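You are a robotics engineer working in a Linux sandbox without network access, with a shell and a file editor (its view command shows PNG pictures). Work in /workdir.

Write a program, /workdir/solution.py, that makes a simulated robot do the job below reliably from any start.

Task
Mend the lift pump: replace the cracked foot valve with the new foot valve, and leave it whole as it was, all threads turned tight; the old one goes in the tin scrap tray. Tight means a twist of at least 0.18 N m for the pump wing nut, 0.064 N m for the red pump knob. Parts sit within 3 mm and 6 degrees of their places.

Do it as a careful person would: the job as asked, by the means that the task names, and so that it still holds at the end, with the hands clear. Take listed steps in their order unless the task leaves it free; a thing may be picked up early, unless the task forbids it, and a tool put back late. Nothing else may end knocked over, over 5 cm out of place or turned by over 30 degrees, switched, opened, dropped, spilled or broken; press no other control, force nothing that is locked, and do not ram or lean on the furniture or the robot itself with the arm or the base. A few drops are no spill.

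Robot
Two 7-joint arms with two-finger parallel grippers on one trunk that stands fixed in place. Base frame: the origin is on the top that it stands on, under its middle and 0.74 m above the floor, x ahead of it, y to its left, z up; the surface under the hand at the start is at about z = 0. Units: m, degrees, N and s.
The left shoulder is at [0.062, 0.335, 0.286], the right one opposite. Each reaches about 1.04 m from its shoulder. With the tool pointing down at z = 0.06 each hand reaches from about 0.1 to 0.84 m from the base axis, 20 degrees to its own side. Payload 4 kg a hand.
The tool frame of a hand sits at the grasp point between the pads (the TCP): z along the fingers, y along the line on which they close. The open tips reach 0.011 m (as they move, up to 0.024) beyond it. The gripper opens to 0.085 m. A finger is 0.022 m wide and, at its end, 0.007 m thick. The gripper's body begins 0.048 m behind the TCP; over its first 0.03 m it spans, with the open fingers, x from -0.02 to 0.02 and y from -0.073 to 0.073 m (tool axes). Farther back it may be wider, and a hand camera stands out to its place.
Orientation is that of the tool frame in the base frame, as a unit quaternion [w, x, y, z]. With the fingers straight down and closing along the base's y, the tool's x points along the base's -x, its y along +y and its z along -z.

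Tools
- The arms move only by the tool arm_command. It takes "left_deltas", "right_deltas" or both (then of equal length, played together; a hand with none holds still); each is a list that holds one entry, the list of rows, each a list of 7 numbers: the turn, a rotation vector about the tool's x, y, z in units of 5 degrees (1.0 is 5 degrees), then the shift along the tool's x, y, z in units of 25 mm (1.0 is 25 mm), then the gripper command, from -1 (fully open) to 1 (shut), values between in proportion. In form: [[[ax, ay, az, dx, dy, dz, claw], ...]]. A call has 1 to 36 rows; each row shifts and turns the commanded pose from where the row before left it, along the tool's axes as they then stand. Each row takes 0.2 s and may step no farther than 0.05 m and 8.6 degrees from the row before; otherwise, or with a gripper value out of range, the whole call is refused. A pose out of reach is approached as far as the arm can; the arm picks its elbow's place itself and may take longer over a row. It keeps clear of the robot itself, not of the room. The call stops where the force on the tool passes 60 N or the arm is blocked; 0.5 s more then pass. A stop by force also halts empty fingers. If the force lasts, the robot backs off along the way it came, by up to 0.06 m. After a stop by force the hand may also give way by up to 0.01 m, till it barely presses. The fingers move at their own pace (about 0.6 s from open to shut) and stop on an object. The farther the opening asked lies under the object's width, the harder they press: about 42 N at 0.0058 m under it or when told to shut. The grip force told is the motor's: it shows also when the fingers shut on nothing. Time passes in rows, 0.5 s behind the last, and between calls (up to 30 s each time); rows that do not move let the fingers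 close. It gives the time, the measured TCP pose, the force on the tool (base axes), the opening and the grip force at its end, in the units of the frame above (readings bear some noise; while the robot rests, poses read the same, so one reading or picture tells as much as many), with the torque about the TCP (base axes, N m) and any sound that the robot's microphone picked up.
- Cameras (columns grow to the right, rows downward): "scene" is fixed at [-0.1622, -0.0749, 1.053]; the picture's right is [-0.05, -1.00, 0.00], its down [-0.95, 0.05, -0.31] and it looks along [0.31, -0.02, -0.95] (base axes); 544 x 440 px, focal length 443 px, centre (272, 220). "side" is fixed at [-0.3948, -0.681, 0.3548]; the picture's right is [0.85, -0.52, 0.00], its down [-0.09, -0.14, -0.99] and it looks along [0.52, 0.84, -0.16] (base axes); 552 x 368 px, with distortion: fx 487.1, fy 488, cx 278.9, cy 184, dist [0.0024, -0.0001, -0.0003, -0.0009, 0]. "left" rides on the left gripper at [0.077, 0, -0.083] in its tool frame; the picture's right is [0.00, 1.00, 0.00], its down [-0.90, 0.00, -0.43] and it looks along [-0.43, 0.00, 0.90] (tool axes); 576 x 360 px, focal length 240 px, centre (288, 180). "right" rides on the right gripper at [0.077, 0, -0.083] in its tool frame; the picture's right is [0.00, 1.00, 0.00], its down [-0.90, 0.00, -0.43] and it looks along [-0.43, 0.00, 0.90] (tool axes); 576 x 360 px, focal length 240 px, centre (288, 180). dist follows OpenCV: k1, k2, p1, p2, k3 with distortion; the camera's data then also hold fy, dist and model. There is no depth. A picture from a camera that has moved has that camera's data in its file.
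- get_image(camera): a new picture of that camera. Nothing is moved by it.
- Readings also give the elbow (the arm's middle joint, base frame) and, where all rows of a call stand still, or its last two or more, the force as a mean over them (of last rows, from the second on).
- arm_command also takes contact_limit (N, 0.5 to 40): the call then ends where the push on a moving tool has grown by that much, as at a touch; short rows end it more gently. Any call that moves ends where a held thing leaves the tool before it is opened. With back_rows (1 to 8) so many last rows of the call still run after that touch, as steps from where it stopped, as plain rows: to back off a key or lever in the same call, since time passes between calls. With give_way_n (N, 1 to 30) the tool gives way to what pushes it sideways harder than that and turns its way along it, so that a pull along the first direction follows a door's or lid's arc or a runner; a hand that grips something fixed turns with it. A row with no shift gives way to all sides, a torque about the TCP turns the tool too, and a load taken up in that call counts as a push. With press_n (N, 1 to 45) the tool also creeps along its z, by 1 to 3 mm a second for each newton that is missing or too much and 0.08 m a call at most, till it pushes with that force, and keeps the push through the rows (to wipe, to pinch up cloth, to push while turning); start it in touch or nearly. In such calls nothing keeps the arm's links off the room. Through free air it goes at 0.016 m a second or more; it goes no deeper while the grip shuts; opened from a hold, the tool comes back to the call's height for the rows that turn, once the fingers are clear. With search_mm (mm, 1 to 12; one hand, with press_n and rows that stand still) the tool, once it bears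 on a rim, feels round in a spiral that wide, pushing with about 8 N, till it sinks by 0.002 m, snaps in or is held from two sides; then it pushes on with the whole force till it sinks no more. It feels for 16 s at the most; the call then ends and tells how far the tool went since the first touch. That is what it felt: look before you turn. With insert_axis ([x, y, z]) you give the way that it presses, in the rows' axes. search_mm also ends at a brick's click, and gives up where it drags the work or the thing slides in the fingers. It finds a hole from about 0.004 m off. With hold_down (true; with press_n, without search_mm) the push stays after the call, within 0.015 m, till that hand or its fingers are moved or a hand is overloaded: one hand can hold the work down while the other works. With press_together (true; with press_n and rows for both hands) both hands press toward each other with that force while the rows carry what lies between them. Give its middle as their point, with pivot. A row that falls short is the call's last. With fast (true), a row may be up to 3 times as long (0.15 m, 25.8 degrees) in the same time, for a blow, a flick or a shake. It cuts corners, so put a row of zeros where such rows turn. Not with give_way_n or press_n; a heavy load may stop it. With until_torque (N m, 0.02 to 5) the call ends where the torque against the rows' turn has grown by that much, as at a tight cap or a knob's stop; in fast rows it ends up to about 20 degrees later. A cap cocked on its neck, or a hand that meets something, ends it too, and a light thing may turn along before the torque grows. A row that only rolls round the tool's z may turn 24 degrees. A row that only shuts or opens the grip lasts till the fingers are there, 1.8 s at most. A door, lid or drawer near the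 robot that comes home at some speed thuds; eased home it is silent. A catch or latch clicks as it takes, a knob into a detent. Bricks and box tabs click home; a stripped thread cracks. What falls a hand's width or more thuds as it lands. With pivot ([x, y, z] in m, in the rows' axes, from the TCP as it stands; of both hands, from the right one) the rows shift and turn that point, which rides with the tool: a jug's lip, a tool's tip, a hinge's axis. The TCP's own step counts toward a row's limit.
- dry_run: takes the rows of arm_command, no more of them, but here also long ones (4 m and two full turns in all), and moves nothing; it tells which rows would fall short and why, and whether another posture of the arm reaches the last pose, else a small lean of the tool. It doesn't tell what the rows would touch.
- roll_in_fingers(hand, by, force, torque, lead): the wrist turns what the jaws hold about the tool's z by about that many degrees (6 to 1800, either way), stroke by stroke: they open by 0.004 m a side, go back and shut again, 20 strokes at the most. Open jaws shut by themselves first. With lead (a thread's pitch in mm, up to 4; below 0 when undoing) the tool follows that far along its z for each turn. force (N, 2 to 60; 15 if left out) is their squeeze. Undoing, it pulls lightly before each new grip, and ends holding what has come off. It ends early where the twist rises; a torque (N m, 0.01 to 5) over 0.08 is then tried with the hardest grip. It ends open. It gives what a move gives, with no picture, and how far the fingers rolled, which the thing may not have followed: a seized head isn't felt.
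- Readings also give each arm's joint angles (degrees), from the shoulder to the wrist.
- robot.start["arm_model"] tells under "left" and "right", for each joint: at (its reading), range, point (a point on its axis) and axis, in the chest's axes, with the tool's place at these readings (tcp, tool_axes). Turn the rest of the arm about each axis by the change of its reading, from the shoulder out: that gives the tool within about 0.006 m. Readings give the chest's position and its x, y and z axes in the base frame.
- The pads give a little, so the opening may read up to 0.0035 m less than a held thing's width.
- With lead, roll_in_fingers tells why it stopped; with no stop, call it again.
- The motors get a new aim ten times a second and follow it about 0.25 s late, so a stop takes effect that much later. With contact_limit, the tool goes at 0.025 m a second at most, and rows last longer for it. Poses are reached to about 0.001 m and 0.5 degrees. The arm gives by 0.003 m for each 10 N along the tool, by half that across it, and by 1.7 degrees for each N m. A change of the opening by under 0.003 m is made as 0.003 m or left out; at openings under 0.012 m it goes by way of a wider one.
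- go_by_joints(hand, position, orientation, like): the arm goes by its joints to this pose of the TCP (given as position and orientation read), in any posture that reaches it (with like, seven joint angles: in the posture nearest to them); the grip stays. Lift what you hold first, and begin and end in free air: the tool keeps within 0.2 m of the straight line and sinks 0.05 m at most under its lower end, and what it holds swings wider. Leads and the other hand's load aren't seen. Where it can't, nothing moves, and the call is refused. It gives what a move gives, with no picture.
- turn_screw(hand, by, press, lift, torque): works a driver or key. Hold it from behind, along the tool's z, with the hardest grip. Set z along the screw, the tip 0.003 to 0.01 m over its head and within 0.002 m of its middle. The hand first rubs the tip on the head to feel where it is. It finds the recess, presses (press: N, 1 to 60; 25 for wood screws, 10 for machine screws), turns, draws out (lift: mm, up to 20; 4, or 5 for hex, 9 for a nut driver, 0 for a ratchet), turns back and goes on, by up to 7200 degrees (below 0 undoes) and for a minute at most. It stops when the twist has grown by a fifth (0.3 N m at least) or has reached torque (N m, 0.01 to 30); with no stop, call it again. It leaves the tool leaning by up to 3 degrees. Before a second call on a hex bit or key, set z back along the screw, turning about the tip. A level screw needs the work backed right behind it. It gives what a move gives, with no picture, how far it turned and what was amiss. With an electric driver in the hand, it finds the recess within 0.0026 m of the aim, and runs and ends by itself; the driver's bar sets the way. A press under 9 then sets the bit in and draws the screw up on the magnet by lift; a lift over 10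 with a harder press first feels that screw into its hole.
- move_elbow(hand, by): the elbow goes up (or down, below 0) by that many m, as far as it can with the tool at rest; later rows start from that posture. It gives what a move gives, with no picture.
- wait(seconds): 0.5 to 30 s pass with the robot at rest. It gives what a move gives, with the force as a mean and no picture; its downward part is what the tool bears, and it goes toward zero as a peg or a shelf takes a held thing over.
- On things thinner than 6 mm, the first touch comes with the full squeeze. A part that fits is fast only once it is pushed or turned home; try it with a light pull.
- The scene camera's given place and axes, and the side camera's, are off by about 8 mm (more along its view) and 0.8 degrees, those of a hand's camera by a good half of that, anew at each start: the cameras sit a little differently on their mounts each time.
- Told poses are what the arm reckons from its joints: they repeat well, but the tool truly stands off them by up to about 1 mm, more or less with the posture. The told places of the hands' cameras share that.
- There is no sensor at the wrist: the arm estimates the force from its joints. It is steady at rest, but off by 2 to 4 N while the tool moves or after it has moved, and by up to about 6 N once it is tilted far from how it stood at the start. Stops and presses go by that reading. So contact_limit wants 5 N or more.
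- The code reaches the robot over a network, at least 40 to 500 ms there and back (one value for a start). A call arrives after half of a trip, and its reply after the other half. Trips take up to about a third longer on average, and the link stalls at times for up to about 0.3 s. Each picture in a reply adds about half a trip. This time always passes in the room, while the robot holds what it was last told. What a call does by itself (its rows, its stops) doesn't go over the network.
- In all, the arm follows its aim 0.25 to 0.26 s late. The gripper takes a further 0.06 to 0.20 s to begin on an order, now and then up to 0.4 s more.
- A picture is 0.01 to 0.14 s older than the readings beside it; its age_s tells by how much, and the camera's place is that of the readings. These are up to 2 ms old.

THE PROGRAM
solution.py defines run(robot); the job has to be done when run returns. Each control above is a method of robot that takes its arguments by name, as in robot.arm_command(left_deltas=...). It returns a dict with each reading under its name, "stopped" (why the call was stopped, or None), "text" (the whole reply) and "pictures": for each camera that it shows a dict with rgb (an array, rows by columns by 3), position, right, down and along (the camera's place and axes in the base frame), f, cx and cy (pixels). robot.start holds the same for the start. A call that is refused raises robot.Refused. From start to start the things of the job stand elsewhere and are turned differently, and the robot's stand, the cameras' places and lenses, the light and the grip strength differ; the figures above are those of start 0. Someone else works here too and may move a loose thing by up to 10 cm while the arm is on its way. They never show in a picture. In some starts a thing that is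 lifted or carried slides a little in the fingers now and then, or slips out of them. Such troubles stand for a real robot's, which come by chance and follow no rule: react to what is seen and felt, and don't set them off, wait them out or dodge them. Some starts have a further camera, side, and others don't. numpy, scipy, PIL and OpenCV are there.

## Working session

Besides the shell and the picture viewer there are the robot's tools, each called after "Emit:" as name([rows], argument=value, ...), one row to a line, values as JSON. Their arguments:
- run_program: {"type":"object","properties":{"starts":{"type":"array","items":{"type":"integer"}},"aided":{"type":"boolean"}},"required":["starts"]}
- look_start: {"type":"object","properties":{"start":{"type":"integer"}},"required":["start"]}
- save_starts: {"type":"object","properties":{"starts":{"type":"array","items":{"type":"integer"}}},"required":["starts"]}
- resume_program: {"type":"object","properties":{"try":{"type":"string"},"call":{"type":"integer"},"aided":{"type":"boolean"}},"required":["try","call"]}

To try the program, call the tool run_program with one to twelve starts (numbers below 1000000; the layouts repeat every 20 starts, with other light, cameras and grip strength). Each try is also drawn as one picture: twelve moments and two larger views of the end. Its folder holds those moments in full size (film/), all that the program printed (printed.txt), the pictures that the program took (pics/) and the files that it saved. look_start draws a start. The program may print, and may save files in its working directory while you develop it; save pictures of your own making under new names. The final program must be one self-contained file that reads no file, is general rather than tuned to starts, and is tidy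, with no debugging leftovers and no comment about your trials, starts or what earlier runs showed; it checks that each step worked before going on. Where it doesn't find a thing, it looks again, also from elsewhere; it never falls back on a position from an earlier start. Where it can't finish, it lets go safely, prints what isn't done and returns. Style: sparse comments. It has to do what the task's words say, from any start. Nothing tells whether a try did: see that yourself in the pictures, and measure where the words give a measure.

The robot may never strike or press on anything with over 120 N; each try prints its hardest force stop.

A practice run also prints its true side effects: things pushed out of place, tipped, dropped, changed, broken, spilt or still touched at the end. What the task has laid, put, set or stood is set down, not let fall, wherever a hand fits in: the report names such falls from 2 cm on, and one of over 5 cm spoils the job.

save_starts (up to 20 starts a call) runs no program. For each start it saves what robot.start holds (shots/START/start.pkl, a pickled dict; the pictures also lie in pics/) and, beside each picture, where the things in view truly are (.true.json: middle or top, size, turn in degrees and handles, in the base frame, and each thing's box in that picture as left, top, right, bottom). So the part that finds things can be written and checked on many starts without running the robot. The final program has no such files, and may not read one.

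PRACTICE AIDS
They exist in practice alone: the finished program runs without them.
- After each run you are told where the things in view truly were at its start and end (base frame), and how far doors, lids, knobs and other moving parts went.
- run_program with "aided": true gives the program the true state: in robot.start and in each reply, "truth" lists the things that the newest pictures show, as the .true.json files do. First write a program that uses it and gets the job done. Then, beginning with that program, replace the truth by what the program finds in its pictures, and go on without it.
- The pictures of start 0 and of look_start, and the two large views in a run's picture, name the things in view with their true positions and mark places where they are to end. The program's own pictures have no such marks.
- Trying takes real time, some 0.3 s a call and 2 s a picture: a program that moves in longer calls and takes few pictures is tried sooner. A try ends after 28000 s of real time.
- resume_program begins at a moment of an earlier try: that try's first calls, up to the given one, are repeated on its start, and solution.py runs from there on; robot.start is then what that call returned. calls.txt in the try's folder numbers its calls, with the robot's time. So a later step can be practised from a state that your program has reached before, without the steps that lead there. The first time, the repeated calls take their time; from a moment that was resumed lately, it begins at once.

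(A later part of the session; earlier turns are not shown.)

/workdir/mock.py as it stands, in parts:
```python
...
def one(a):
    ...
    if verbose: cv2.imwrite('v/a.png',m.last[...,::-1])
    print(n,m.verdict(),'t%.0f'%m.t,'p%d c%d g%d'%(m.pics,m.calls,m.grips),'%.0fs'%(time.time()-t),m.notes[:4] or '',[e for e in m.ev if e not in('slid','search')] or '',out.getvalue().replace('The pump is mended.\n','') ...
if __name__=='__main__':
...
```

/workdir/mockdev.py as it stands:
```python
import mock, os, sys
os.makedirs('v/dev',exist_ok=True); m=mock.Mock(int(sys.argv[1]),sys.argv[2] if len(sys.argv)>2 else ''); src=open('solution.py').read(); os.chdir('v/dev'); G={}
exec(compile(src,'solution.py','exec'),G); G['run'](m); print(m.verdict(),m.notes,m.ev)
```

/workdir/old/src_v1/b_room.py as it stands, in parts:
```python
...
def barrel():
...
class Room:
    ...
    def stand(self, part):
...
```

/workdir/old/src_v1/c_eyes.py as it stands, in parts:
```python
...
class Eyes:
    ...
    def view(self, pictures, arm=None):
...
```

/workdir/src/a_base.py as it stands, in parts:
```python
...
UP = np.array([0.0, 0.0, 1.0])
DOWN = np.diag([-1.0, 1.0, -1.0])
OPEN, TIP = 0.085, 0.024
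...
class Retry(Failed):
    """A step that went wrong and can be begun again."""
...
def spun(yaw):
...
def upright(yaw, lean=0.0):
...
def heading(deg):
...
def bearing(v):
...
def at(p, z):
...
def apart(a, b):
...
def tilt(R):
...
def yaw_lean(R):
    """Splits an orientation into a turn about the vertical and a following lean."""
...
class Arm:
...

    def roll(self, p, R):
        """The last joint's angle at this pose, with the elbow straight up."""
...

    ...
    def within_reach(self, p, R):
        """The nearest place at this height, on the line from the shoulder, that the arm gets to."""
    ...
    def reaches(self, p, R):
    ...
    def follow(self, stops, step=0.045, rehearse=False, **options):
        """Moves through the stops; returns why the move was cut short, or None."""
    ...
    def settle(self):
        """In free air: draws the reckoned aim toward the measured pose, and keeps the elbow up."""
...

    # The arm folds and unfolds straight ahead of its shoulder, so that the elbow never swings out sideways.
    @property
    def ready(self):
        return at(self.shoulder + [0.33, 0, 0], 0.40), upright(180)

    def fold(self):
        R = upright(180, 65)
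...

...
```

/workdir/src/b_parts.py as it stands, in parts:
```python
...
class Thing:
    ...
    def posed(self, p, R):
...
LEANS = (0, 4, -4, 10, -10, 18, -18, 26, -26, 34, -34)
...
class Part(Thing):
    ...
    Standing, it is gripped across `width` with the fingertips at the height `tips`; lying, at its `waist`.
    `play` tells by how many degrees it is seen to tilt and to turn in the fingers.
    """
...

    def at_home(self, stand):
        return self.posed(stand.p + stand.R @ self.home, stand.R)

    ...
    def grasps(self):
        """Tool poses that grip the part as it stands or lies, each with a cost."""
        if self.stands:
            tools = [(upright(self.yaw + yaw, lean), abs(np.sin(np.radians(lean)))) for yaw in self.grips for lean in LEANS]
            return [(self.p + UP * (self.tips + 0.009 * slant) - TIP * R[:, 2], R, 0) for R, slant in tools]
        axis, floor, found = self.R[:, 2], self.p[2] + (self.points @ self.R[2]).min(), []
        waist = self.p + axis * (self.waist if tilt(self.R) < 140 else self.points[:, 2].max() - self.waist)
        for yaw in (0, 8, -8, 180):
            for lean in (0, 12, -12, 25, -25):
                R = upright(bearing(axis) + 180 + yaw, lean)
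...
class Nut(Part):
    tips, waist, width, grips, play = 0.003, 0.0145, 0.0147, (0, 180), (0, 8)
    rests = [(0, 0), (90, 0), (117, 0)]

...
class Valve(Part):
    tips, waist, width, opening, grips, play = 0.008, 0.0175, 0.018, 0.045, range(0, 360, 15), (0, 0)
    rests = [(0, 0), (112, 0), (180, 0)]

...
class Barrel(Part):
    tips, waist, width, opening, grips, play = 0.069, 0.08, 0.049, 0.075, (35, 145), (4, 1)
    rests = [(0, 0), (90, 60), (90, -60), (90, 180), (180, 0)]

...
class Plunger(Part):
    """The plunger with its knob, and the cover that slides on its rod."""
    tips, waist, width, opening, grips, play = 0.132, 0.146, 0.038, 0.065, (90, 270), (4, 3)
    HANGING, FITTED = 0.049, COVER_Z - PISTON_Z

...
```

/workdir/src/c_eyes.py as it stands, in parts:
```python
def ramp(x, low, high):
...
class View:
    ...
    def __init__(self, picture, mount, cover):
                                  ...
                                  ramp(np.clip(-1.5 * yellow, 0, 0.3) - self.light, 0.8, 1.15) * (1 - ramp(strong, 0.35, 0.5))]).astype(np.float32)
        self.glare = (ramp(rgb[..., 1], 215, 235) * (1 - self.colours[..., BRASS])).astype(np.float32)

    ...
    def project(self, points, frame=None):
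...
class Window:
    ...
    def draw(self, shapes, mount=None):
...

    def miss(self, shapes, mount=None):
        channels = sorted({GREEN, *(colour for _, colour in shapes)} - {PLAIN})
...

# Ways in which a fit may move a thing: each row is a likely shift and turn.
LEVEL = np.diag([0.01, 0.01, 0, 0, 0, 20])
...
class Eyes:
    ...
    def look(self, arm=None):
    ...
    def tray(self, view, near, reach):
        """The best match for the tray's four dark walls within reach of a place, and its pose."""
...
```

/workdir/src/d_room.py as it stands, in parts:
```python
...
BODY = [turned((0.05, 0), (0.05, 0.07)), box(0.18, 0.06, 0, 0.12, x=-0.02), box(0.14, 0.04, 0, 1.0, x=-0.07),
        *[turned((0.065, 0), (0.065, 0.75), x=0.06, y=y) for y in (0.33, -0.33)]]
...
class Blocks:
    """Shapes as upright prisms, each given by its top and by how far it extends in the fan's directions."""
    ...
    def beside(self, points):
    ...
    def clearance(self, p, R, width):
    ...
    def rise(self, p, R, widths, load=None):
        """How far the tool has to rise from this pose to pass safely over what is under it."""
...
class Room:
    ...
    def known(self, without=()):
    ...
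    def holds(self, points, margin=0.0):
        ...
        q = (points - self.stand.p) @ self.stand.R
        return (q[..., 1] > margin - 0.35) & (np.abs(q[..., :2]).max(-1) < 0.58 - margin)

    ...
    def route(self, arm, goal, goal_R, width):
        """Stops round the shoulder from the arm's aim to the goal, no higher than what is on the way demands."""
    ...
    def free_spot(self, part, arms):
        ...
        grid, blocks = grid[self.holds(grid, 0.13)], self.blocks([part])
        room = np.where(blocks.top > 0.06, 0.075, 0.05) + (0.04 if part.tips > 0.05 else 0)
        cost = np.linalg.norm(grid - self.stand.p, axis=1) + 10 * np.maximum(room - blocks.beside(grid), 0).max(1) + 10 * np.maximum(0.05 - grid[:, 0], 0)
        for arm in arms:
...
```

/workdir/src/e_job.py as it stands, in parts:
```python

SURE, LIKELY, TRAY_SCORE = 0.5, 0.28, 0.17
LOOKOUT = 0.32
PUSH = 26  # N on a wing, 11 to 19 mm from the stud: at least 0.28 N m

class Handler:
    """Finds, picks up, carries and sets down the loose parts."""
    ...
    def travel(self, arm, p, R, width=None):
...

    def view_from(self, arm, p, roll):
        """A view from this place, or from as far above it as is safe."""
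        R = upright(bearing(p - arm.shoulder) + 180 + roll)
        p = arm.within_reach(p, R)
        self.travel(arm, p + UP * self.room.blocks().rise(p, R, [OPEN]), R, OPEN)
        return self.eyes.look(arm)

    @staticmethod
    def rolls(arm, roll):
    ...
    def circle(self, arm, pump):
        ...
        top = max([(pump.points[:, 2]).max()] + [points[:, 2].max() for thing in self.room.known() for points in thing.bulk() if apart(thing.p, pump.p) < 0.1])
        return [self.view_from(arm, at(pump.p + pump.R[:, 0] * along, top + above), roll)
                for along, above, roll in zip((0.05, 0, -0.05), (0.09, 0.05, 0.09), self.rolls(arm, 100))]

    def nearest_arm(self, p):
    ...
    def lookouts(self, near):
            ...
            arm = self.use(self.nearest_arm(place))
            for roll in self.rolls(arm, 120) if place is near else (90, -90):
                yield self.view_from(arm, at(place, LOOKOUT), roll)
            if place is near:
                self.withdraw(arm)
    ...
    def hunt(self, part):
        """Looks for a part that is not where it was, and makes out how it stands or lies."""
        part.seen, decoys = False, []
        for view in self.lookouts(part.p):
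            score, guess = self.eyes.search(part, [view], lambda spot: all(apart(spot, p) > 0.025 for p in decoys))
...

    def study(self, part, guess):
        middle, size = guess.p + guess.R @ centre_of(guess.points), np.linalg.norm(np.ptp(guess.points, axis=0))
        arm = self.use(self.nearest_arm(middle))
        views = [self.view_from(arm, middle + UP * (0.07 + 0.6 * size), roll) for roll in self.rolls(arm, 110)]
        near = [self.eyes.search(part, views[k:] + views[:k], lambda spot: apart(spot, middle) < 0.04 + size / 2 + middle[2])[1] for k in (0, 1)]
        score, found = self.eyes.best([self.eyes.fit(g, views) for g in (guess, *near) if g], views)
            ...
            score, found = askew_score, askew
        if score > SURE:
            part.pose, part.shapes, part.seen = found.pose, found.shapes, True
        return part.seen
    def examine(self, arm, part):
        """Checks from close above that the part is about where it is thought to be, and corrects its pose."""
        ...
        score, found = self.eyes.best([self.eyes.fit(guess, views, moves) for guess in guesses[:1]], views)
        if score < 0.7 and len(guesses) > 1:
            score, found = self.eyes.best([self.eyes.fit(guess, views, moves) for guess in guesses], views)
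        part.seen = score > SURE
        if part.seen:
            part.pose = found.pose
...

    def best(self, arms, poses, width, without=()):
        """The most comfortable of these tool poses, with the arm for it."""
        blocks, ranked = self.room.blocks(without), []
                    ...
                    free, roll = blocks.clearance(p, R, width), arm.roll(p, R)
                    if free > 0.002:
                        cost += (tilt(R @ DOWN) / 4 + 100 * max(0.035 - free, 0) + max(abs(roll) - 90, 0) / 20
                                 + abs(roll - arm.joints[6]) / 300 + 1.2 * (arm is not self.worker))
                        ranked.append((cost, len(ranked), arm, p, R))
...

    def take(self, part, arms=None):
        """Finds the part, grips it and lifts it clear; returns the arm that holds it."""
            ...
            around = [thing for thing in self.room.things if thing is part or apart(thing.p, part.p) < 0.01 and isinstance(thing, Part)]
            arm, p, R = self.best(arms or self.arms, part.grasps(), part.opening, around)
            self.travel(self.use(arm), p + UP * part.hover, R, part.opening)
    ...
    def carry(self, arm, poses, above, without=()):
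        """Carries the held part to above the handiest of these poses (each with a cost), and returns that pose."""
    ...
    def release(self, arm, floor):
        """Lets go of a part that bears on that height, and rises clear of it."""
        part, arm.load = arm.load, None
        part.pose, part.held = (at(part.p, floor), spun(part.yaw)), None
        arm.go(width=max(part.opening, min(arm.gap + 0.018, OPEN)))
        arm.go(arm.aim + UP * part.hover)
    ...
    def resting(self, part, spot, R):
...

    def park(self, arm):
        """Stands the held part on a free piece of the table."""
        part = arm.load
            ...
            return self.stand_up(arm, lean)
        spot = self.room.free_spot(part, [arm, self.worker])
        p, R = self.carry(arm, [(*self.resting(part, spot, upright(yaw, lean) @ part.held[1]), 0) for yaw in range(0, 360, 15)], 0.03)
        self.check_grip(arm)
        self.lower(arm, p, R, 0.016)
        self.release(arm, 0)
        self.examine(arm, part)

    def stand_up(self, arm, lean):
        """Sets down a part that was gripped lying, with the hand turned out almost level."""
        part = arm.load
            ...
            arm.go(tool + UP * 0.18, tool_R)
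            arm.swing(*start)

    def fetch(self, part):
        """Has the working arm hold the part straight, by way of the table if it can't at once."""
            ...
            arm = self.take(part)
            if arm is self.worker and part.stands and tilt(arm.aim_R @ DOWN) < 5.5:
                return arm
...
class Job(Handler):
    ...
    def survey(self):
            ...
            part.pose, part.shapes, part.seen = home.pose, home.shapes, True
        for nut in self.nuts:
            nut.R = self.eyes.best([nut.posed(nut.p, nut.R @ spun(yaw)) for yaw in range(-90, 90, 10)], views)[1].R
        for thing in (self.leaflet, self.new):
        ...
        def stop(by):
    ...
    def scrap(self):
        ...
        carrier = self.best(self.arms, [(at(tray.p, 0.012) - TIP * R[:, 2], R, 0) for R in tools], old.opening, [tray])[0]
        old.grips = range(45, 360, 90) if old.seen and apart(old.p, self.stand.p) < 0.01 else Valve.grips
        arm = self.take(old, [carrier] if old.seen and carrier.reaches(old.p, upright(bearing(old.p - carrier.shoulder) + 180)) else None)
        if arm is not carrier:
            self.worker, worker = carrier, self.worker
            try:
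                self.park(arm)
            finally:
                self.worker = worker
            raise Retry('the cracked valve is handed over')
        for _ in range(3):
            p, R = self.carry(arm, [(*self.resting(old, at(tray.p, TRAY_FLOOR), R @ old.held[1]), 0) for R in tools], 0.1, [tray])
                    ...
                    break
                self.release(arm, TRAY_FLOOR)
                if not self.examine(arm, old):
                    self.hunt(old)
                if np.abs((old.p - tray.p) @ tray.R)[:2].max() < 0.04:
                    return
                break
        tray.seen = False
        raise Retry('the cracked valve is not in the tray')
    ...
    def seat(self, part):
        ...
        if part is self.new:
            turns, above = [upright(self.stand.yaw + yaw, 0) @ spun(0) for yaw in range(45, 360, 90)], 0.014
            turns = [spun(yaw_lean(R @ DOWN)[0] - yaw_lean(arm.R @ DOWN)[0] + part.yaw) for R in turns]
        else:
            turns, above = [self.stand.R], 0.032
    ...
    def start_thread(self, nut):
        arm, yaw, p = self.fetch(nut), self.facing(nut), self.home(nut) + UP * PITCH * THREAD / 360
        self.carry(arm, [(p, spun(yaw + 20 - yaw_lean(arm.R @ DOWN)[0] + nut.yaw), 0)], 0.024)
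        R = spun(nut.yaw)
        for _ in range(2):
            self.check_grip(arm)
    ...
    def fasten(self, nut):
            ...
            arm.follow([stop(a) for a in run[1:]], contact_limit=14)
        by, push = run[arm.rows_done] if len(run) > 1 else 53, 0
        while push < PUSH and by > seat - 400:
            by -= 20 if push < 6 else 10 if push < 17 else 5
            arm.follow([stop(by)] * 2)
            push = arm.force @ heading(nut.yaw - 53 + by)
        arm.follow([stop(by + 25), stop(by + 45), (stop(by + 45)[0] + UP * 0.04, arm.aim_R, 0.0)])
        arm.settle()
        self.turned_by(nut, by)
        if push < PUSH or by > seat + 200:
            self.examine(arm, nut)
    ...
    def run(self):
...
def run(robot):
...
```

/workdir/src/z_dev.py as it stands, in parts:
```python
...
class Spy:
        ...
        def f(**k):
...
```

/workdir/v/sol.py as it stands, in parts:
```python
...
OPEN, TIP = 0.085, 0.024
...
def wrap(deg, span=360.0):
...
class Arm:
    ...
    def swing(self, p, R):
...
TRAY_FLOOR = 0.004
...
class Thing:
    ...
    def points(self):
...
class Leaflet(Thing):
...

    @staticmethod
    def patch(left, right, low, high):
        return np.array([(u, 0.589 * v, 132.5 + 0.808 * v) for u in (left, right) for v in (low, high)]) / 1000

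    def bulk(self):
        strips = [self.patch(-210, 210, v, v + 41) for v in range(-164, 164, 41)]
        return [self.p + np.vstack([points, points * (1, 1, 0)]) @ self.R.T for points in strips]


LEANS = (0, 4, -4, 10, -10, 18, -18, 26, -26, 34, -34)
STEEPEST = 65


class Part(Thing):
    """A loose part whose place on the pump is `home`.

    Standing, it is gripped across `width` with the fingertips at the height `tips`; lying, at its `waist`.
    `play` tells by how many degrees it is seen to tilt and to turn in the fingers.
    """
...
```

View /workdir/v/a.png

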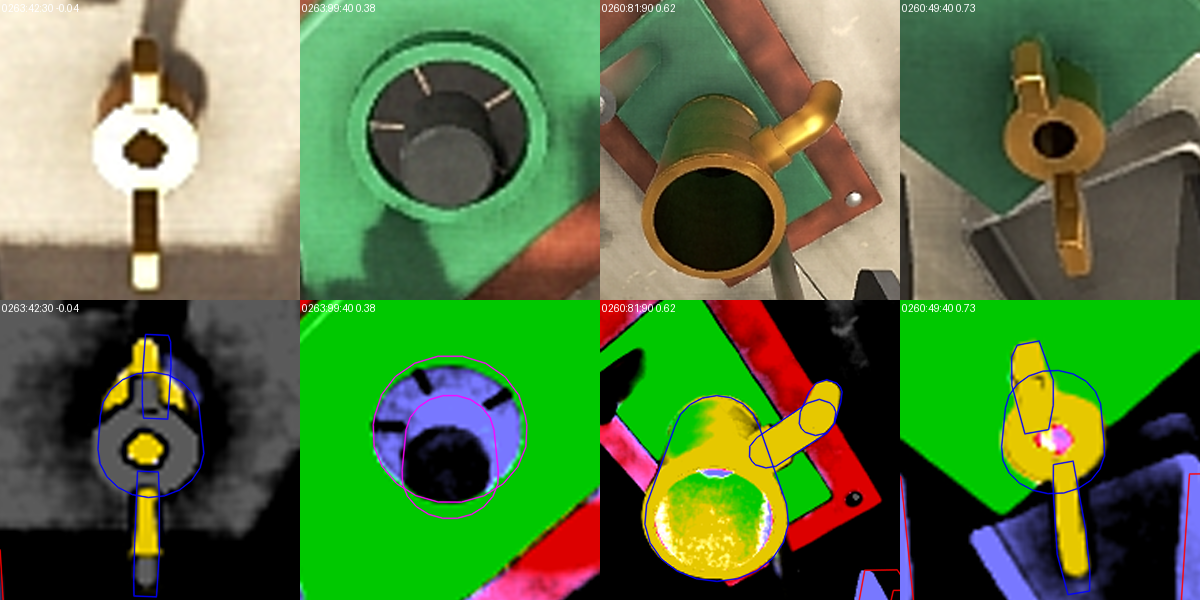

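```bash
cd /workdir; python3 - <<'EOF'
s=open('src/c_eyes.py').read()
s=s.replace("""        self.glare = (ramp(rgb[..., 1], 215, 235) * (1 - self.colours[..., BRASS])).astype(np.float32)""",
"""        self.glare = (cv2.dilate(ramp(rgb[..., 1], 220, 240), np.ones((3, 3))) * (1 - self.colours[..., BRASS])).astype(np.float32)""")
a=s.index("    def miss(self, shapes"); b=s.index("# Ways in which a fit may")
s=s[:a]+'''    @staticmethod
    def channels(shapes):
        """The shapes' own colours, and the one that they show by hiding it: brass mirrors the green, black does not."""
        own = sorted({colour for _, colour in shapes} - {PLAIN})
        return own, [GREEN] * (BLACK in own)

    def miss(self, shapes, mount=None):
        return ((self.draw(shapes, mount) - self.seen) * self.weight)[..., sum(self.channels(shapes), [])]

    def match(self, shapes):
        """How much of the unexplained colour here the shapes explain: 1 at best, below 0 if they are not there."""
        bare, drawn, (own, hidden) = self.draw([]), self.draw(shapes), self.channels(shapes)
        before, after, change = ((((a - b) * self.weight) ** 2).sum((0, 1)) for a, b in ((bare, self.seen), (drawn, self.seen), (drawn, bare)))
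        area = max(cv2.contourArea(cv2.convexHull((self.view.project(points) * self.scale).astype(np.float32))) for points, colour in shapes if colour != PLAIN)
        return float((before - after)[own + hidden].sum() / (max(before[own].sum(), change[own].sum() / 2, area / 4, 1) + change[hidden].sum()))


'''+s[b:]
open('src/c_eyes.py','w').write(s)
EOF
export OMP_NUM_THREADS=1 OPENBLAS_NUM_THREADS=1; python3 ev.py 026_start0 026_start3 029_start0 | grep "nut\|cracked\|barrel pump"
```

```text
check_grip barrel pump             n 1 min 0.89 (0260:134) med 0.89 xy rms 2.5 max 2.5 yaw rms 2.4 max 2.4
check_grip cracked valve table     n 1 min 0.75 (0260:103) med 0.75 xy rms 2.6 max 2.6 yaw rms 0.0 max 0.0
check_grip nut pump                n 5 min 0.79 (0290:369) med 0.87 xy rms 1.4 max 1.7 yaw rms 1.8 max 2.7
check_grip nut table               n 5 min 0.66 (0263:61) med 0.86 xy rms 1.8 max 2.7 yaw rms 2.8 max 4.8
examine barrel pump                n 3 min 0.76 (0260:81) med 0.83 xy rms 2.1 max 2.6 yaw rms 0.8 max 1.0
examine cracked valve pump         n 2 min 0.39 (0263:99) med 0.58 xy rms 1.1 max 1.1 yaw rms 0.0 max 0.0
examine cracked valve table        n 1 min 0.92 (0260:108) med 0.92 xy rms 3.8 max 3.8 yaw rms 0.0 max 0.0
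examine nut pump                   n12 min 0.73 (0260:49) med 0.81 xy rms 1.8 max 2.8 yaw rms 1.1 max 2.8
examine nut table                  n11 min 0.76 (0263:42) med 0.93 xy rms 1.6 max 2.4 yaw rms 0.7 max 1.0
```

```bash
cd /workdir; python3 - <<'EOF'
s=open('src/e_job.py').read()
def rep(a,b,n=1):
    global s
    assert s.count(a)>=1,a
    s=s.replace(a,b)
rep('''    def view_from(self, arm, p, roll):
        """A view from this place, or from as far above it as is safe."""
        R = upright(bearing(p - arm.shoulder) + 180 + roll)
        p = arm.within_reach(p, R)
        self.travel(arm, p + UP * self.room.blocks().rise(p, R, [OPEN]), R, OPEN)
        return self.eyes.look(arm)
''','''    def views_from(self, arm, places, rolls):
        """Views from these places, or from as far above them as is safe; those that the arm can't get to are left out."""
        for p, roll in zip(places, rolls):
            R, blocks = upright(bearing(p - arm.shoulder) + 180 + roll), self.room.blocks()
            p = arm.within_reach(p, R)
            p = p + UP * blocks.rise(p, R, [OPEN])
            if blocks.clearance(p, R, OPEN) > 0.01 and not arm.follow(self.room.route(arm, p, R, OPEN), rehearse=True):
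                arm.settle()
                yield self.eyes.look(arm)
''')
rep('''        return [self.view_from(arm, at(pump.p + pump.R[:, 0] * along, top + above), roll)
                for along, above, roll in zip((0.05, 0, -0.05), (0.09, 0.05, 0.09), self.rolls(arm, 100))]
''','''        places = [at(pump.p + pump.R[:, 0] * along, top + above) for along, above in ((0.05, 0.09), (0, 0.05), (-0.05, 0.09))]
        views = list(self.views_from(arm, places, self.rolls(arm, 100)))
        if len(views) < 3:
            views += self.views_from(arm, places[::-1], self.rolls(arm, 60))
        if len(views) < 2:
            raise Retry('the hand does not get over the pump')
        return views
''')
rep('''            for roll in self.rolls(arm, 120) if place is near else (90, -90):
                yield self.view_from(arm, at(place, LOOKOUT), roll)
''','''            yield from self.views_from(arm, [at(place, LOOKOUT)] * 3, self.rolls(arm, 120) if place is near else (90, -90))
''')
rep('''        views = [self.view_from(arm, middle + UP * (0.07 + 0.6 * size), roll) for roll in self.rolls(arm, 110)]
''','''        views = list(self.views_from(arm, [middle + UP * (0.07 + 0.6 * size)] * 3, self.rolls(arm, 110)))
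        if len(views) < 2:
            views += self.views_from(arm, [middle + (0.07, 0, 0.1 + 0.6 * size)] * 3, self.rolls(arm, 70))
        if len(views) < 2:
            return False
''')
rep('''        if score > SURE:
            part.pose, part.shapes, part.seen''','''        if self.convincing(score, part, found):
            part.pose, part.shapes, part.seen''')
rep('''    def study(self, part, guess):''','''    @staticmethod
    def convincing(score, part, found):
        return score > (LIKELY if apart(found.p, part.p) < 0.004 and found.stands else SURE)

    def study(self, part, guess):''')
rep("        part.seen = score > SURE\n","        part.seen = self.convincing(score, part, found)\n")
rep('''        self.release(arm, 0)
        self.examine(arm, part)

    def stand_up''','''        self.release(arm, 0)
        if not self.examine(arm, part):
            self.hunt(part)

    def stand_up''')
rep('''                self.release(arm, TRAY_FLOOR)
                if not self.examine(arm, old):
                    self.hunt(old)
                if np.abs((old.p - tray.p) @ tray.R)[:2].max() < 0.04:
                    return
                break
''','''                return self.release(arm, TRAY_FLOOR)
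''')
rep('''        self.carry(arm, [(p, spun(yaw + 20 - yaw_lean(arm.R @ DOWN)[0] + nut.yaw), 0)], 0.024)
        R = spun(nut.yaw)
''','''        R = spun(yaw + 20 - arm.yaw + nut.yaw)
        self.travel(arm, *nut.tool_for(p + UP * 0.024, R))
''')
rep('''            turns, above = [upright(self.stand.yaw + yaw, 0) @ spun(0) for yaw in range(45, 360, 90)], 0.014
            turns = [spun(yaw_lean(R @ DOWN)[0] - yaw_lean(arm.R @ DOWN)[0] + part.yaw) for R in turns]
''','''            turns, above = [spun(self.stand.yaw + yaw - arm.yaw + part.yaw) for yaw in range(45, 360, 90)], 0.014
''')
rep('''        by, push = run[arm.rows_done] if len(run) > 1 else 53, 0
        while push < PUSH and by > seat - 400:
            by -= 20 if push < 6 else 10 if push < 17 else 5
            arm.follow([stop(by)] * 2)
            push = arm.force @ heading(nut.yaw - 53 + by)
''','''        by, push, hardest = run[arm.rows_done] if len(run) > 1 else 53, 0, 0
        while hardest - 8 < push < PUSH and by > seat - 400:
            by -= 20 if push < 6 else 10 if push < 17 else 5
            arm.follow([stop(by)] * 2)
            push = heading(nut.yaw - 53 + by) @ arm.force
            hardest = max(hardest, push)
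''')
rep("        if push < PUSH or by > seat + 200:","        if hardest < TIP_PUSH or by > seat + 200:")
rep("PUSH = 26  # N on a wing, 11 to 19 mm from the stud: at least 0.28 N m","# N on a wing, 11 to 19 mm from the stud, and on its very tip if the finger slides off: 0.28 N m or more.\nPUSH, TIP_PUSH = 26, 20")
open('src/e_job.py','w').write(s)
s=open('src/a_base.py').read()
rep('''    def roll(self, p, R):''','''    @property
    def yaw(self):
        return yaw_lean(self.R @ DOWN)[0]

    def roll(self, p, R):''')
open('src/a_base.py','w').write(s)
s=open('src/d_room.py').read()
rep('''        return (q[..., 1] > margin - 0.35) & (np.abs(q[..., :2]).max(-1) < 0.58 - margin)''','''        off_body = Blocks(BODY).beside(points.reshape(-1, 3)).min(1).reshape(q.shape[:-1]) > 0
        return (q[..., 1] > margin - 0.35) & (np.abs(q[..., :2]).max(-1) < 0.58 - margin) & off_body''')
open('src/d_room.py','w').write(s)
EOF
export OMP_NUM_THREADS=1 OPENBLAS_NUM_THREADS=1; time python3 mock.py "[0,3]"; cat > dbg.py <<'EOF'
import mock,sys,numpy as np
S=mock.S; _b=S.Handler.best
def best(self,arms,poses,width,without=()):
    try: return _b(self,arms,poses,width,without)
    except S.Failed:
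        B=self.room.blocks(without); import traceback; print([f.name for f in traceback.extract_stack()[-4:-1]],[(t.name,np.round(t.p*1000).tolist(),round(S.tilt(t.R)),round(S.bearing(t.R[:,2]))) for t in self.room.known()])
        for a in arms: print(a.side,[(int(a.reaches(p,R)),round(B.clearance(p,R,width)*1000)) for p,R,c in poses][:20])
        raise
S.Handler.best=best
for n in eval(sys.argv[1]): mock.one((n,sys.argv[2],False))
EOF
python3 dbg.py "[2,3,12,21,38]" d
```

```text
0 OK t378 p34 c192 g10 8s   
3 OK t432 p40 c220 g11 10s   
2 ['n1', 'n2', 'plunger', 'barrel', 'new', 'n1 loose', 'n2 loose', 'old'] t194 p20 c105 g5 7s  ['drop old 112'] the cracked valve slipped out | ['attempt', 'scrap', 'take'] [('pump', [210.0, 5.0, 0.0], 0, 0), ('scrap tray', [115.0, 208.0, 0.0], 0, 0), ('leaflet', [529.0, -124.0, 0.0], 0, 0), ('plunger', [360.0, 125.0, 0.0], 0, 0), ('barrel', [330.0, -175.0, -0.0], 0, 0), ('first wing nut', [330.0, 5.0, 0.0], 0, 0), ('second wing nut', [330.0, -70.0, 0.0], 0, 0), ('cracked valve', [115.0, 9.0, 16.0], 110, -99), ('new valve', [287.0, -380.0, 0.0], 0, 0)] | right [(0, -29), (0, -26), (0, -32), (0, -16), (0, -22), (0, -30), (0, 
3 ['n1', 'n2', 'plunger', 'barrel', 'n1 loose', 'n2 loose'] t330 p37 c183 g10 11s  ['drop barrel 89'] the barrel slipped out | ['attempt', 'seat', 'carry'] [('pump', [455.0, 90.0, 0.0], 0, 0), ('scrap tray', [675.0, 174.0, 0.0], 0, 0), ('leaflet', [525.0, -306.0, 0.0], 0, 0), ('plunger', [365.0, 240.0, 0.0], 0, 0), ('barrel', [643.0, 335.0, 30.0], 0, 0), ('first wing nut', [455.0, -30.0, 0.0], 0, 0), ('second wing nut', [395.0, -30.0, 0.0], 0, 0), ('cracked valve', [675.0, 174.0, 4.0], 0, 0), ('new valve', [455.0, 90.0, 30.0], 0, 0)] | left [(0, 24)] | Stopped, as no hand gets there. 
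12 ['n1', 'n2', 'plunger', 'new', 'n1 loose', 'n2 loose', 'old'] t166 p15 c83 g3 8s  ['drop plunger 89'] the plunger slipped out | ['attempt', 'take_off', 'take'] [('pump', [210.0, 5.0, 0.0], 0, 0), ('scrap tray', [165.0, 177.0, 0.0], 0, 0), ('leaflet', [571.0, -74.0, 0.0], 0, 0), ('plunger', [379.0, 209.0, 26.0], 90, -124), ('barrel', [210.0, 5.0, 30.0], 0, 0), ('first wing nut', [330.0, 5.0, 0.0], 0, 0), ('second wing nut', [330.0, -55.0, 0.0], 0, 0), ('cracked valve', [210.0, 5.0, 30.0], 0, 0), ('new valve', [274.0, -266.0, 0.0], 0, 0)] | right [(0, -9), (0, 2), (0, -22), (0, 1), (0, -25), (0, -1), (0, 2), (0, -8),
21 ['n1', 'n2', 'plunger', 'barrel', 'new', 'n1 loose', 'n2 loose'] t223 p23 c119 g6 8s  ['drop new 112'] the new valve slipped out | ['seat', 'fetch', 'take'] [('pump', [210.0, 55.0, 0.0], 0, 0), ('scrap tray', [183.0, 246.0, 0.0], 0, 0), ('leaflet', [531.0, 59.0, 0.0], 0, 0), ('plunger', [360.0, 160.0, 0.0], 0, 0), ('barrel', [390.0, -245.0, 0.0], 0, 0), ('first wing nut', [330.0, 55.0, 0.0], 0, 0), ('second wing nut', [90.0, 115.0, 0.0], 0, 0), ('cracked valve', [183.0, 246.0, 4.0], 0, 0), ('new valve', [119.0, 62.0, 17.0], 112, -83)] | right [(0, -12), (0, -7), (0, -19), (0, -7), (0, -17), (1, -18), (1, -6), (1, -1
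38 ['n2', 'n2 loose'] t349 p36 c188 g10 10s  ['drop n2 0'] the second wing nut slipped out | ['start_thread', 'fetch', 'take'] [('pump', [210.0, 55.0, 0.0], 0, 0), ('scrap tray', [251.0, 255.0, 0.0], 0, 0), ('leaflet', [541.0, 72.0, 0.0], 0, 0), ('plunger', [210.0, 55.0, 52.0], 0, 0), ('barrel', [210.0, 55.0, 30.0], 0, 0), ('first wing nut', [210.0, -1.0, 142.0], 0, 0), ('second wing nut', [120.0, 108.0, 0.0], 0, 0), ('cracked valve', [251.0, 255.0, 4.0], 0, 0), ('new valve', [210.0, 55.0, 30.0], 0, 0)] | right [(1, -13), (1, -16), (1, -9), (1, -17), (1, -4), (1, -10), (1,
real	0m10.426s
user	0m16.407s
sys	0m0.825s
```

```bash
cd /workdir; python3 - <<'EOF'
def edit(f,*pairs):
    s=open(f).read()
    for a,b in pairs:
        assert s.count(a)==1,(s.count(a),a)
        s=s.replace(a,b)
    open(f,'w').write(s)
edit('src/b_parts.py',
("""            tools = [(upright(self.yaw + yaw, lean), abs(np.sin(np.radians(lean)))) for yaw in self.grips for lean in LEANS]
            return [(self.p + UP * (self.tips + 0.009 * slant) - TIP * R[:, 2], R, 0) for R, slant in tools]
""","""            tools = [(upright(self.yaw + yaw, lean), abs(np.sin(np.radians(lean))), cost) for yaw, cost in self.grips.items() for lean in LEANS]
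            return [(self.p + UP * (self.tips + 0.009 * slant) - TIP * R[:, 2], R, cost) for R, slant, cost in tools]
"""),
("for yaw in (0, 8, -8, 180):","for yaw in (0, 10, -10, 180, 170, -170):"),
("for lean in (0, 12, -12, 25, -25):","for lean in (0, 12, -12, 25, -25, 36, -36):"),
("""    tips, waist, width, grips, play = 0.003, 0.0145, 0.0147, (0, 180), (0, 8)
""","""    tips, waist, width, play = 0.003, 0.0145, 0.0147, (0, 8)
    grips = {0: 0, 180: 0, 20: 5, -20: 5, 160: 5, -160: 5}
"""),
("""    tips, waist, width, opening, grips, play = 0.008, 0.0175, 0.018, 0.045, range(0, 360, 15), (0, 0)
""","""    tips, waist, width, opening, play = 0.008, 0.0175, 0.018, 0.045, (0, 0)
    grips = dict.fromkeys(range(0, 360, 15), 0)
"""),
("""    tips, waist, width, opening, grips, play = 0.069, 0.08, 0.049, 0.075, (35, 145), (4, 1)
""","""    tips, waist, width, opening, play = 0.069, 0.08, 0.049, 0.075, (4, 1)
    grips = {35: 0, 145: 0, -35: 2, -145: 2, 90: 9, -90: 9}
"""),
("""    tips, waist, width, opening, grips, play = 0.132, 0.146, 0.038, 0.065, (90, 270), (4, 3)
""","""    tips, waist, width, opening, play = 0.132, 0.146, 0.038, 0.065, (4, 3)
    grips = {90: 0, 270: 0, 45: 4, 135: 4, 225: 4, 315: 4}
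"""),
("    `play` tells by","    `grips` are the tool's headings on it, with a cost each. `play` tells by"))
edit('src/d_room.py',
("""        room = np.where(blocks.top > 0.06, 0.075, 0.05) + (0.04 if part.tips > 0.05 else 0)
""","""        room = np.select([np.arange(len(blocks.top)) < len(BODY), blocks.top > 0.06], [0.14, 0.08], 0.06) + (0.04 if part.tips > 0.05 else 0)
"""))
EOF
sed -n '/class Barrel/,/^class Plunger/p' old/src_aided/b_room.py | head -5; grep -n -i "barrel" old/src_aided/*.py | head -20
```

```text
old/src_aided/b_room.py:35:def barrel():
old/src_aided/b_room.py:36:    return Part('barrel', 'barrel', 0.069, 0.049, 0.075, 0.065, 0.09,
old/src_aided/c_truth.py:7:    NAMES = {'nut': 'wing nut', 'barrel': 'barrel', 'top': 'pump cover', 'new': 'new foot', 'old': 'cracked'}
old/src_aided/c_truth.py:35:        if part.kind == 'barrel':
old/src_aided/d_job.py:8:        self.top, self.barrel, self.calibrated = plunger(), barrel(), []
old/src_aided/d_job.py:69:        for part, p in zip((*self.nuts, self.top, self.barrel, self.old),
old/src_aided/d_job.py:72:        for part in (*self.nuts, self.top, self.barrel, self.old, self.new):
old/src_aided/d_job.py:120:        return [part.name] + ([self.barrel.name] if part is self.top else [])
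old/src_aided/d_job.py:274:        for part in (self.top, self.barrel):
old/src_aided/d_job.py:302:        arm = self.pick(self.barrel, [self.worker])
```

```bash
cd /workdir; cat > ed.py <<'EOF'
def edit(f,*pairs):
    f='src/'+f; s=open(f).read()
    for a,b in pairs:
        assert s.count(a)==1,(s.count(a),a)
        s=s.replace(a,b)
    open(f,'w').write(s)
EOF
python3 - <<'EOF'
from ed import edit
edit('b_parts.py',
("{35: 0, 145: 0, -35: 2, -145: 2, 90: 9, -90: 9}","{35: 0, 145: 0, -35: 8, -145: 8, 0: 8, 180: 8}"),
("""    def at_home(self, stand):
        return self.posed(stand.p""","""    def handy(self, yaw):
        \"\"\"Whether a tool with this heading has one of the grips in which the part can be fitted.\"\"\"
        return not self.grips[min(self.grips, key=lambda grip: abs(wrap(yaw - self.yaw - grip)))]

    def at_home(self, stand):
        return self.posed(stand.p"""))
edit('e_job.py',
("""        spot = self.room.free_spot(part, [arm, self.worker])
        p, R = self.carry(arm, [(*self.resting(part, spot, upright(yaw, lean) @ part.held[1]), 0) for yaw in range(0, 360, 15)], 0.03)
""","""        taker = taker or self.worker
        spot = self.room.free_spot(part, [arm, taker])
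        easy = [yaw for yaw in range(0, 360, 15) if abs(taker.roll(spot, upright(yaw))) < 125]
        ways = [part.posed(*self.resting(part, spot, upright(yaw, lean) @ part.held[1])) for yaw in range(0, 360, 15)]
        p, R = self.carry(arm, [(*way.pose, 0 if any(map(way.handy, easy)) else 5) for way in ways], 0.03)
"""),
("def park(self, arm):\n        \"\"\"Stands the held part on a free piece of the table.\"\"\"","def park(self, arm, taker=None):\n        \"\"\"Stands the held part on a free piece of the table, where the other arm can take it over if need be.\"\"\""),
("if arm is self.worker and part.stands and tilt(arm.aim_R @ DOWN) < 5.5:","if arm is self.worker and part.stands and part.handy(arm.yaw) and tilt(arm.aim_R @ DOWN) < 5.5:"),
("""        old.grips = range(45, 360, 90) if old.seen and apart(old.p, self.stand.p) < 0.01 else Valve.grips
        arm = self.take(old, [carrier] if old.seen and carrier.reaches(old.p, upright(bearing(old.p - carrier.shoulder) + 180)) else None)
        if arm is not carrier:
            self.worker, worker = carrier, self.worker
            try:
                self.park(arm)
            finally:
                self.worker = worker
            raise Retry('the cracked valve is handed over')
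""","""        arm = self.take(old, carrier)
        if arm is not carrier:
            self.park(arm, carrier)
            arm = self.take(old, carrier)
"""),
("def best(self, arms, poses, width, without=()):\n        \"\"\"The most comfortable of these tool poses, with the arm for it.\"\"\"",
 "def best(self, arms, poses, width, without=(), liked=None):\n        \"\"\"The most comfortable of these tool poses, with the arm for it.\"\"\""),
("1.2 * (arm is not self.worker))","5 * (arm is not (liked or self.worker)))"),
("def take(self, part, arms=None):","def take(self, part, liked=None):"),
("self.best(arms or self.arms, part.grasps(), part.opening, around)","self.best(self.arms, part.grasps(), part.opening, around, liked)"),
("""        for nut in self.nuts:
            nut.R =""","""        self.barrel.grips = {yaw: cost + 6 * (abs(self.worker.roll(pump.p, upright(pump.yaw + yaw))) > 145) for yaw, cost in Barrel.grips.items()}
        for nut in self.nuts:
            nut.R ="""))
EOF
sed -i 's/def best(self,arms,poses,width,without=()):/def best(self,arms,poses,width,without=(),liked=None):/; s/_b(self,arms,poses,width,without)/_b(self,arms,poses,width,without,liked)/' dbg.py
sed -i 's/out.getvalue().replace/out.getvalue()[-1500:].replace/' mock.py
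export OMP_NUM_THREADS=1 OPENBLAS_NUM_THREADS=1; python3 mock.py "range(20)" | cut -c1-200 | awk '{printf "%s; ", $0}'; echo;  python3 mock.py "range(60)" d | grep -v "OK.*s  \[" | grep -v "s   $" | cut -c1-330
```

```text
1 OK t390 p34 c194 g10 9s   ; 0 OK t380 p34 c192 g10 9s   ; 2 OK t389 p34 c194 g10 8s   ; 3 OK t396 p37 c206 g11 9s   ; 4 OK t391 p34 c194 g10 9s   ; 5 OK t437 p40 c220 g11 10s   ; 6 OK t404 p37 c206 g11 9s   ; 7 OK t381 p34 c194 g10 9s   ; 8 OK t403 p37 c206 g11 9s   ; 9 OK t398 p37 c206 g11 9s   ; 11 OK t410 p37 c206 g11 9s   ; 10 OK t376 p34 c194 g10 15s   ; 12 OK t404 p37 c206 g11 9s   ; 13 OK t447 p40 c220 g11 10s   ; 14 OK t398 p37 c206 g11 9s   ; 15 OK t410 p37 c206 g11 9s   ; 16 OK t442 p40 c220 g11 10s   ; 17 OK t392 p34 c194 g10 9s   ; 18 OK t382 p34 c194 g10 9s   ; 19 OK t386 p34 c194 g10 9s   ; 
2 ['n1', 'n2', 'plunger', 'barrel', 'new', 'n1 loose', 'n2 loose', 'old'] t195 p20 c105 g5 7s  ['drop old 112'] the cracked valve slipped out | Stopped, as no hand gets there. 
6 ['new'] t468 p44 c242 g13 12s  ['drop new 180'] the new valve slipped out | 
8 ['n1', 'n2', 'plunger', 'barrel', 'new', 'n1 loose', 'n2 loose'] t434 p53 c265 g15 13s  ['drop new 112'] the new valve slipped out | the new valve is not in its place | the new valve is not in its place | the new valve is not in its place | the new valve is not in its place | the new valve is not in its place | the new valve i
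12 ['n1', 'n2', 'plunger', 'new', 'n1 loose', 'n2 loose', 'old'] t165 p15 c83 g3 8s  ['drop plunger 89'] the plunger slipped out | Stopped, as no hand gets there. 
13 ['n1', 'n2', 'plunger', 'barrel', 'new', 'n1 loose', 'n2 loose', 'old'] t181 p18 c95 g4 9s  ['drop barrel 89'] the barrel slipped out | Stopped, as no hand gets there. 
21 ['n1', 'n2', 'plunger', 'barrel', 'new', 'n1 loose', 'n2 loose'] t222 p23 c119 g6 8s  ['drop new 112'] the new valve slipped out | Stopped, as no hand gets there. 
25 ['new'] t488 p43 c242 g12 11s  ['drop new 112'] the new valve slipped out | 
19 ['n1', 'n2', 'plunger', 'n1 loose', 'n2 loose'] t1932 p168 c719 g8 86s ['hit l body t265'] ['drop plunger 89'] the plunger slipped out | the plunger is never where it seemed | the plunger is never where it seemed | the plunger is never where it seemed | the plunger is never where it seemed | the plunger is never where it seem
31 ['n1', 'n2', 'plunger', 'barrel', 'new', 'n1 loose', 'n2 loose'] t1081 p140 c601 g22 35s  ['drop new 180'] the new valve slipped out | the fingers missed the new valve | the fingers missed the new valve | the fingers missed the new valve | the fingers missed the new valve | the fingers missed the new valve | the fingers misse
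38 ['n2', 'n2 loose'] t345 p36 c188 g10 10s  ['drop n2 117'] the second wing nut slipped out | Stopped, as no hand gets there. 
40 ['n1', 'n2', 'new', 'n1 loose', 'n2 loose', 'old'] t144 p12 c69 g2 6s  ['drop n2 89'] the second wing nut slipped out | Stopped, as no hand gets there. 
56 ['n1', 'n2', 'plunger', 'barrel', 'new', 'n1 loose', 'n2 loose'] t273 p29 c145 g7 10s  ['drop new 112'] the new valve slipped out | Stopped, as no hand gets there. 
58 ['n1', 'n2', 'new', 'n1 loose', 'n2 loose', 'old'] t143 p12 c71 g2 6s  ['drop n2 89'] the second wing nut slipped out | Stopped, as no hand gets there. 
```

```bash
cd /workdir; cat > dbg.py <<'EOF'
import mock,sys,numpy as np
S=mock.S; _b=S.Handler.best
def best(self,arms,poses,width,without=(),liked=None):
    try: return _b(self,arms,poses,width,without,liked)
    except S.Failed:
        B=self.room.blocks(without); t=without[0]; m=self.robot
        print('  ',t.name,np.round(t.p*1000),round(S.tilt(t.R)),round(S.bearing(t.R[:,2])),'pump',np.round(self.stand.p*1000),[(a.side,max([round(B.clearance(p,R,width)*1000) for p,R,c in poses if a.reaches(p,R) and a.reaches(p+S.UP*.05,R)],default=None)) for a in arms],'near',[(o.name,round(S.apart(o.p,t.p)*1000)) for o in self.room.known([t]) if S.apart(o.p,t.p)<.2],file=sys.stderr)
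        raise
S.Handler.best=best
_s=S.Handler.study
def study(self,part,g):
    r=_s(self,part,g); o=min(self.robot.O,key=lambda o:S.apart(o.p,part.p))
    print('   study',r,part.name,np.round(part.p*1000),round(S.tilt(part.R)),round(S.bearing(part.R[:,2])),'true',o.name,np.round(o.p*1000),round(S.tilt(o.R)),round(S.bearing(o.R[:,2])),file=sys.stderr); study.n+=1
    if study.n>3: raise KeyError
    return r
S.Handler.study=study
for n in eval(sys.argv[1]): study.n=0; print(n,file=sys.stderr); sys.stdout=open('/dev/null','w'); mock.one((n,sys.argv[2],False))
EOF
export OMP_NUM_THREADS=1 OPENBLAS_NUM_THREADS=1; python3 dbg.py "[6,8,25,31,12,19,13,40,56,58]" d 2>&1 | cut -c1-250
```

```text
6
   study True new valve [315.  17.  22.] 180 -120 true new [315.  17.  22.] 180 -137
8
   study True new valve [ 222. -159.   16.] 112 44 true new [ 222. -159.   17.] 112 44
25
   study True new valve [108. -79.  17.] 112 153 true new [108. -79.  17.] 112 153
31
   study True new valve [ 241. -297.   22.] 180 -150 true new [ 241. -297.   22.] 180 139
   study True new valve [ 299. -159.   15.] 115 102 true new [ 290. -151.   17.] 112 -15
   study True new valve [ 290. -151.   17.] 112 -15 true new [ 290. -151.   17.] 112 -15
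   study True new valve [ 299. -159.   15.] 115 101 true new [ 290. -151.   17.] 112 -15
12
   study True plunger [381. 210.  26.] 90 -124 true plunger [381. 209.  26.] 90 -124
   plunger [381. 210.  26.] 90 -124 pump [210.   5.   0.] [('right', 2), ('left', 2)] near []
19
   study True plunger [ 208. -140.   26.] 90 -144 true plunger [ 208. -140.   26.] 90 -144
   study True plunger [ 208. -140.   26.] 90 -144 true plunger [ 208. -140.   26.] 90 -144
   study True plunger [ 208. -140.   26.] 90 -144 true plunger [ 208. -140.   26.] 90 -144
   study True plunger [ 208. -140.   26.] 90 -144 true plunger [ 208. -140.   26.] 90 -144
13
   study True barrel [264.  13.  43.] 90 -131 true barrel [264.  13.  43.] 90 -131
   barrel [264.  13.  43.] 90 -131 pump [210.  55.   0.] [('right', 1), ('left', 1)] near [('pump', 68), ('plunger', 157), ('first wing nut', 78), ('second wing nut', 74), ('cracked valve', 68)]
40
   study True second wing nut [303.   7.   8.] 90 131 true n2 [303.   7.   8.] 90 130
   second wing nut [303.   7.   8.] 90 131 pump [210. -45.   0.] [('right', -3), ('left', -3)] near [('pump', 107), ('scrap tray', 129), ('plunger', 107), ('barrel', 107), ('first wing nut', 59), ('cracked valve', 107)]
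56
   study True new valve [350.  51.  17.] 112 -152 true new [350.  51.  17.] 112 -152
   new valve [350.  51.  17.] 112 -152 pump [260. 105.   0.] [('right', 1), ('left', 1)] near [('pump', 105), ('plunger', 180), ('first wing nut', 62), ('second wing nut', 46)]
58
   study True second wing nut [304.   9.   8.] 90 86 true n2 [304.   9.   8.] 90 86
   second wing nut [304.   9.   8.] 90 86 pump [210.  55.   0.] [('right', -5), ('left', -5)] near [('pump', 105), ('plunger', 105), ('barrel', 105), ('first wing nut', 53), ('cracked valve', 105), ('new valve', 179)]
```

```bash
cd /workdir; python3 - <<'EOF'
from ed import edit
edit('e_job.py',
("""    @staticmethod
    def convincing(score, part, found):
        return score > (LIKELY if apart(found.p, part.p) < 0.004 and found.stands else SURE)

""",""),
("        if self.convincing(score, part, found):\n","        if score > (LIKELY if apart(found.p, part.p) < 0.004 else SURE):\n"),
("        part.seen = self.convincing(score, part, found)\n","        part.seen = score > (LIKELY if apart(found.p, part.p) < 0.004 else CLEAR)\n"),
("SURE, LIKELY, TRAY_SCORE = 0.5, 0.28, 0.17","CLEAR, SURE, LIKELY, TRAY_SCORE = 0.7, 0.5, 0.28, 0.17"),
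("if score < 0.7 and len(guesses) > 1:","if score < CLEAR and len(guesses) > 1:"),
("""        part.pose, part.held = (at(part.p, floor), spun(part.yaw)), None
""","""        part.pose, part.held, part.seen = (at(part.p, floor), spun(part.yaw)), None, tilt(part.R) < 15
"""),
("""        if not self.examine(arm, part):
            self.hunt(part)

    def stand_up""","""        if not (part.seen and self.examine(arm, part)):
            self.hunt(part)

    def stand_up"""),
("""            arm.swing(*start)
""","""            arm.swing(*start)
        self.hunt(part)
"""),
("""        part.seen, decoys = False, []
""","""        part.seen, decoys = False, []
"""),
("if free > 0.002:\n                        cost += (tilt(R @ DOWN) / 4 + 100 * max(0.035 - free, 0)","if free > -0.005:\n                        cost += (tilt(R @ DOWN) / 4 + 100 * max(0.035 - free, 0) + 3000 * max(0.003 - free, 0)"))
EOF
python3 build.py dev; export OMP_NUM_THREADS=1 OPENBLAS_NUM_THREADS=1; python3 mockdev.py 19 d | tail -3 | cut -c1-200; grep -n -m1 RAISED v/dev/log.txt; sed -n '/RAISED/,$p' v/dev/log.txt | head -24 | cut -c1-130
```

```text
Trying again: the plunger slipped out
The pump is mended.
OK ['hit l body t265'] ['drop plunger 89']
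```

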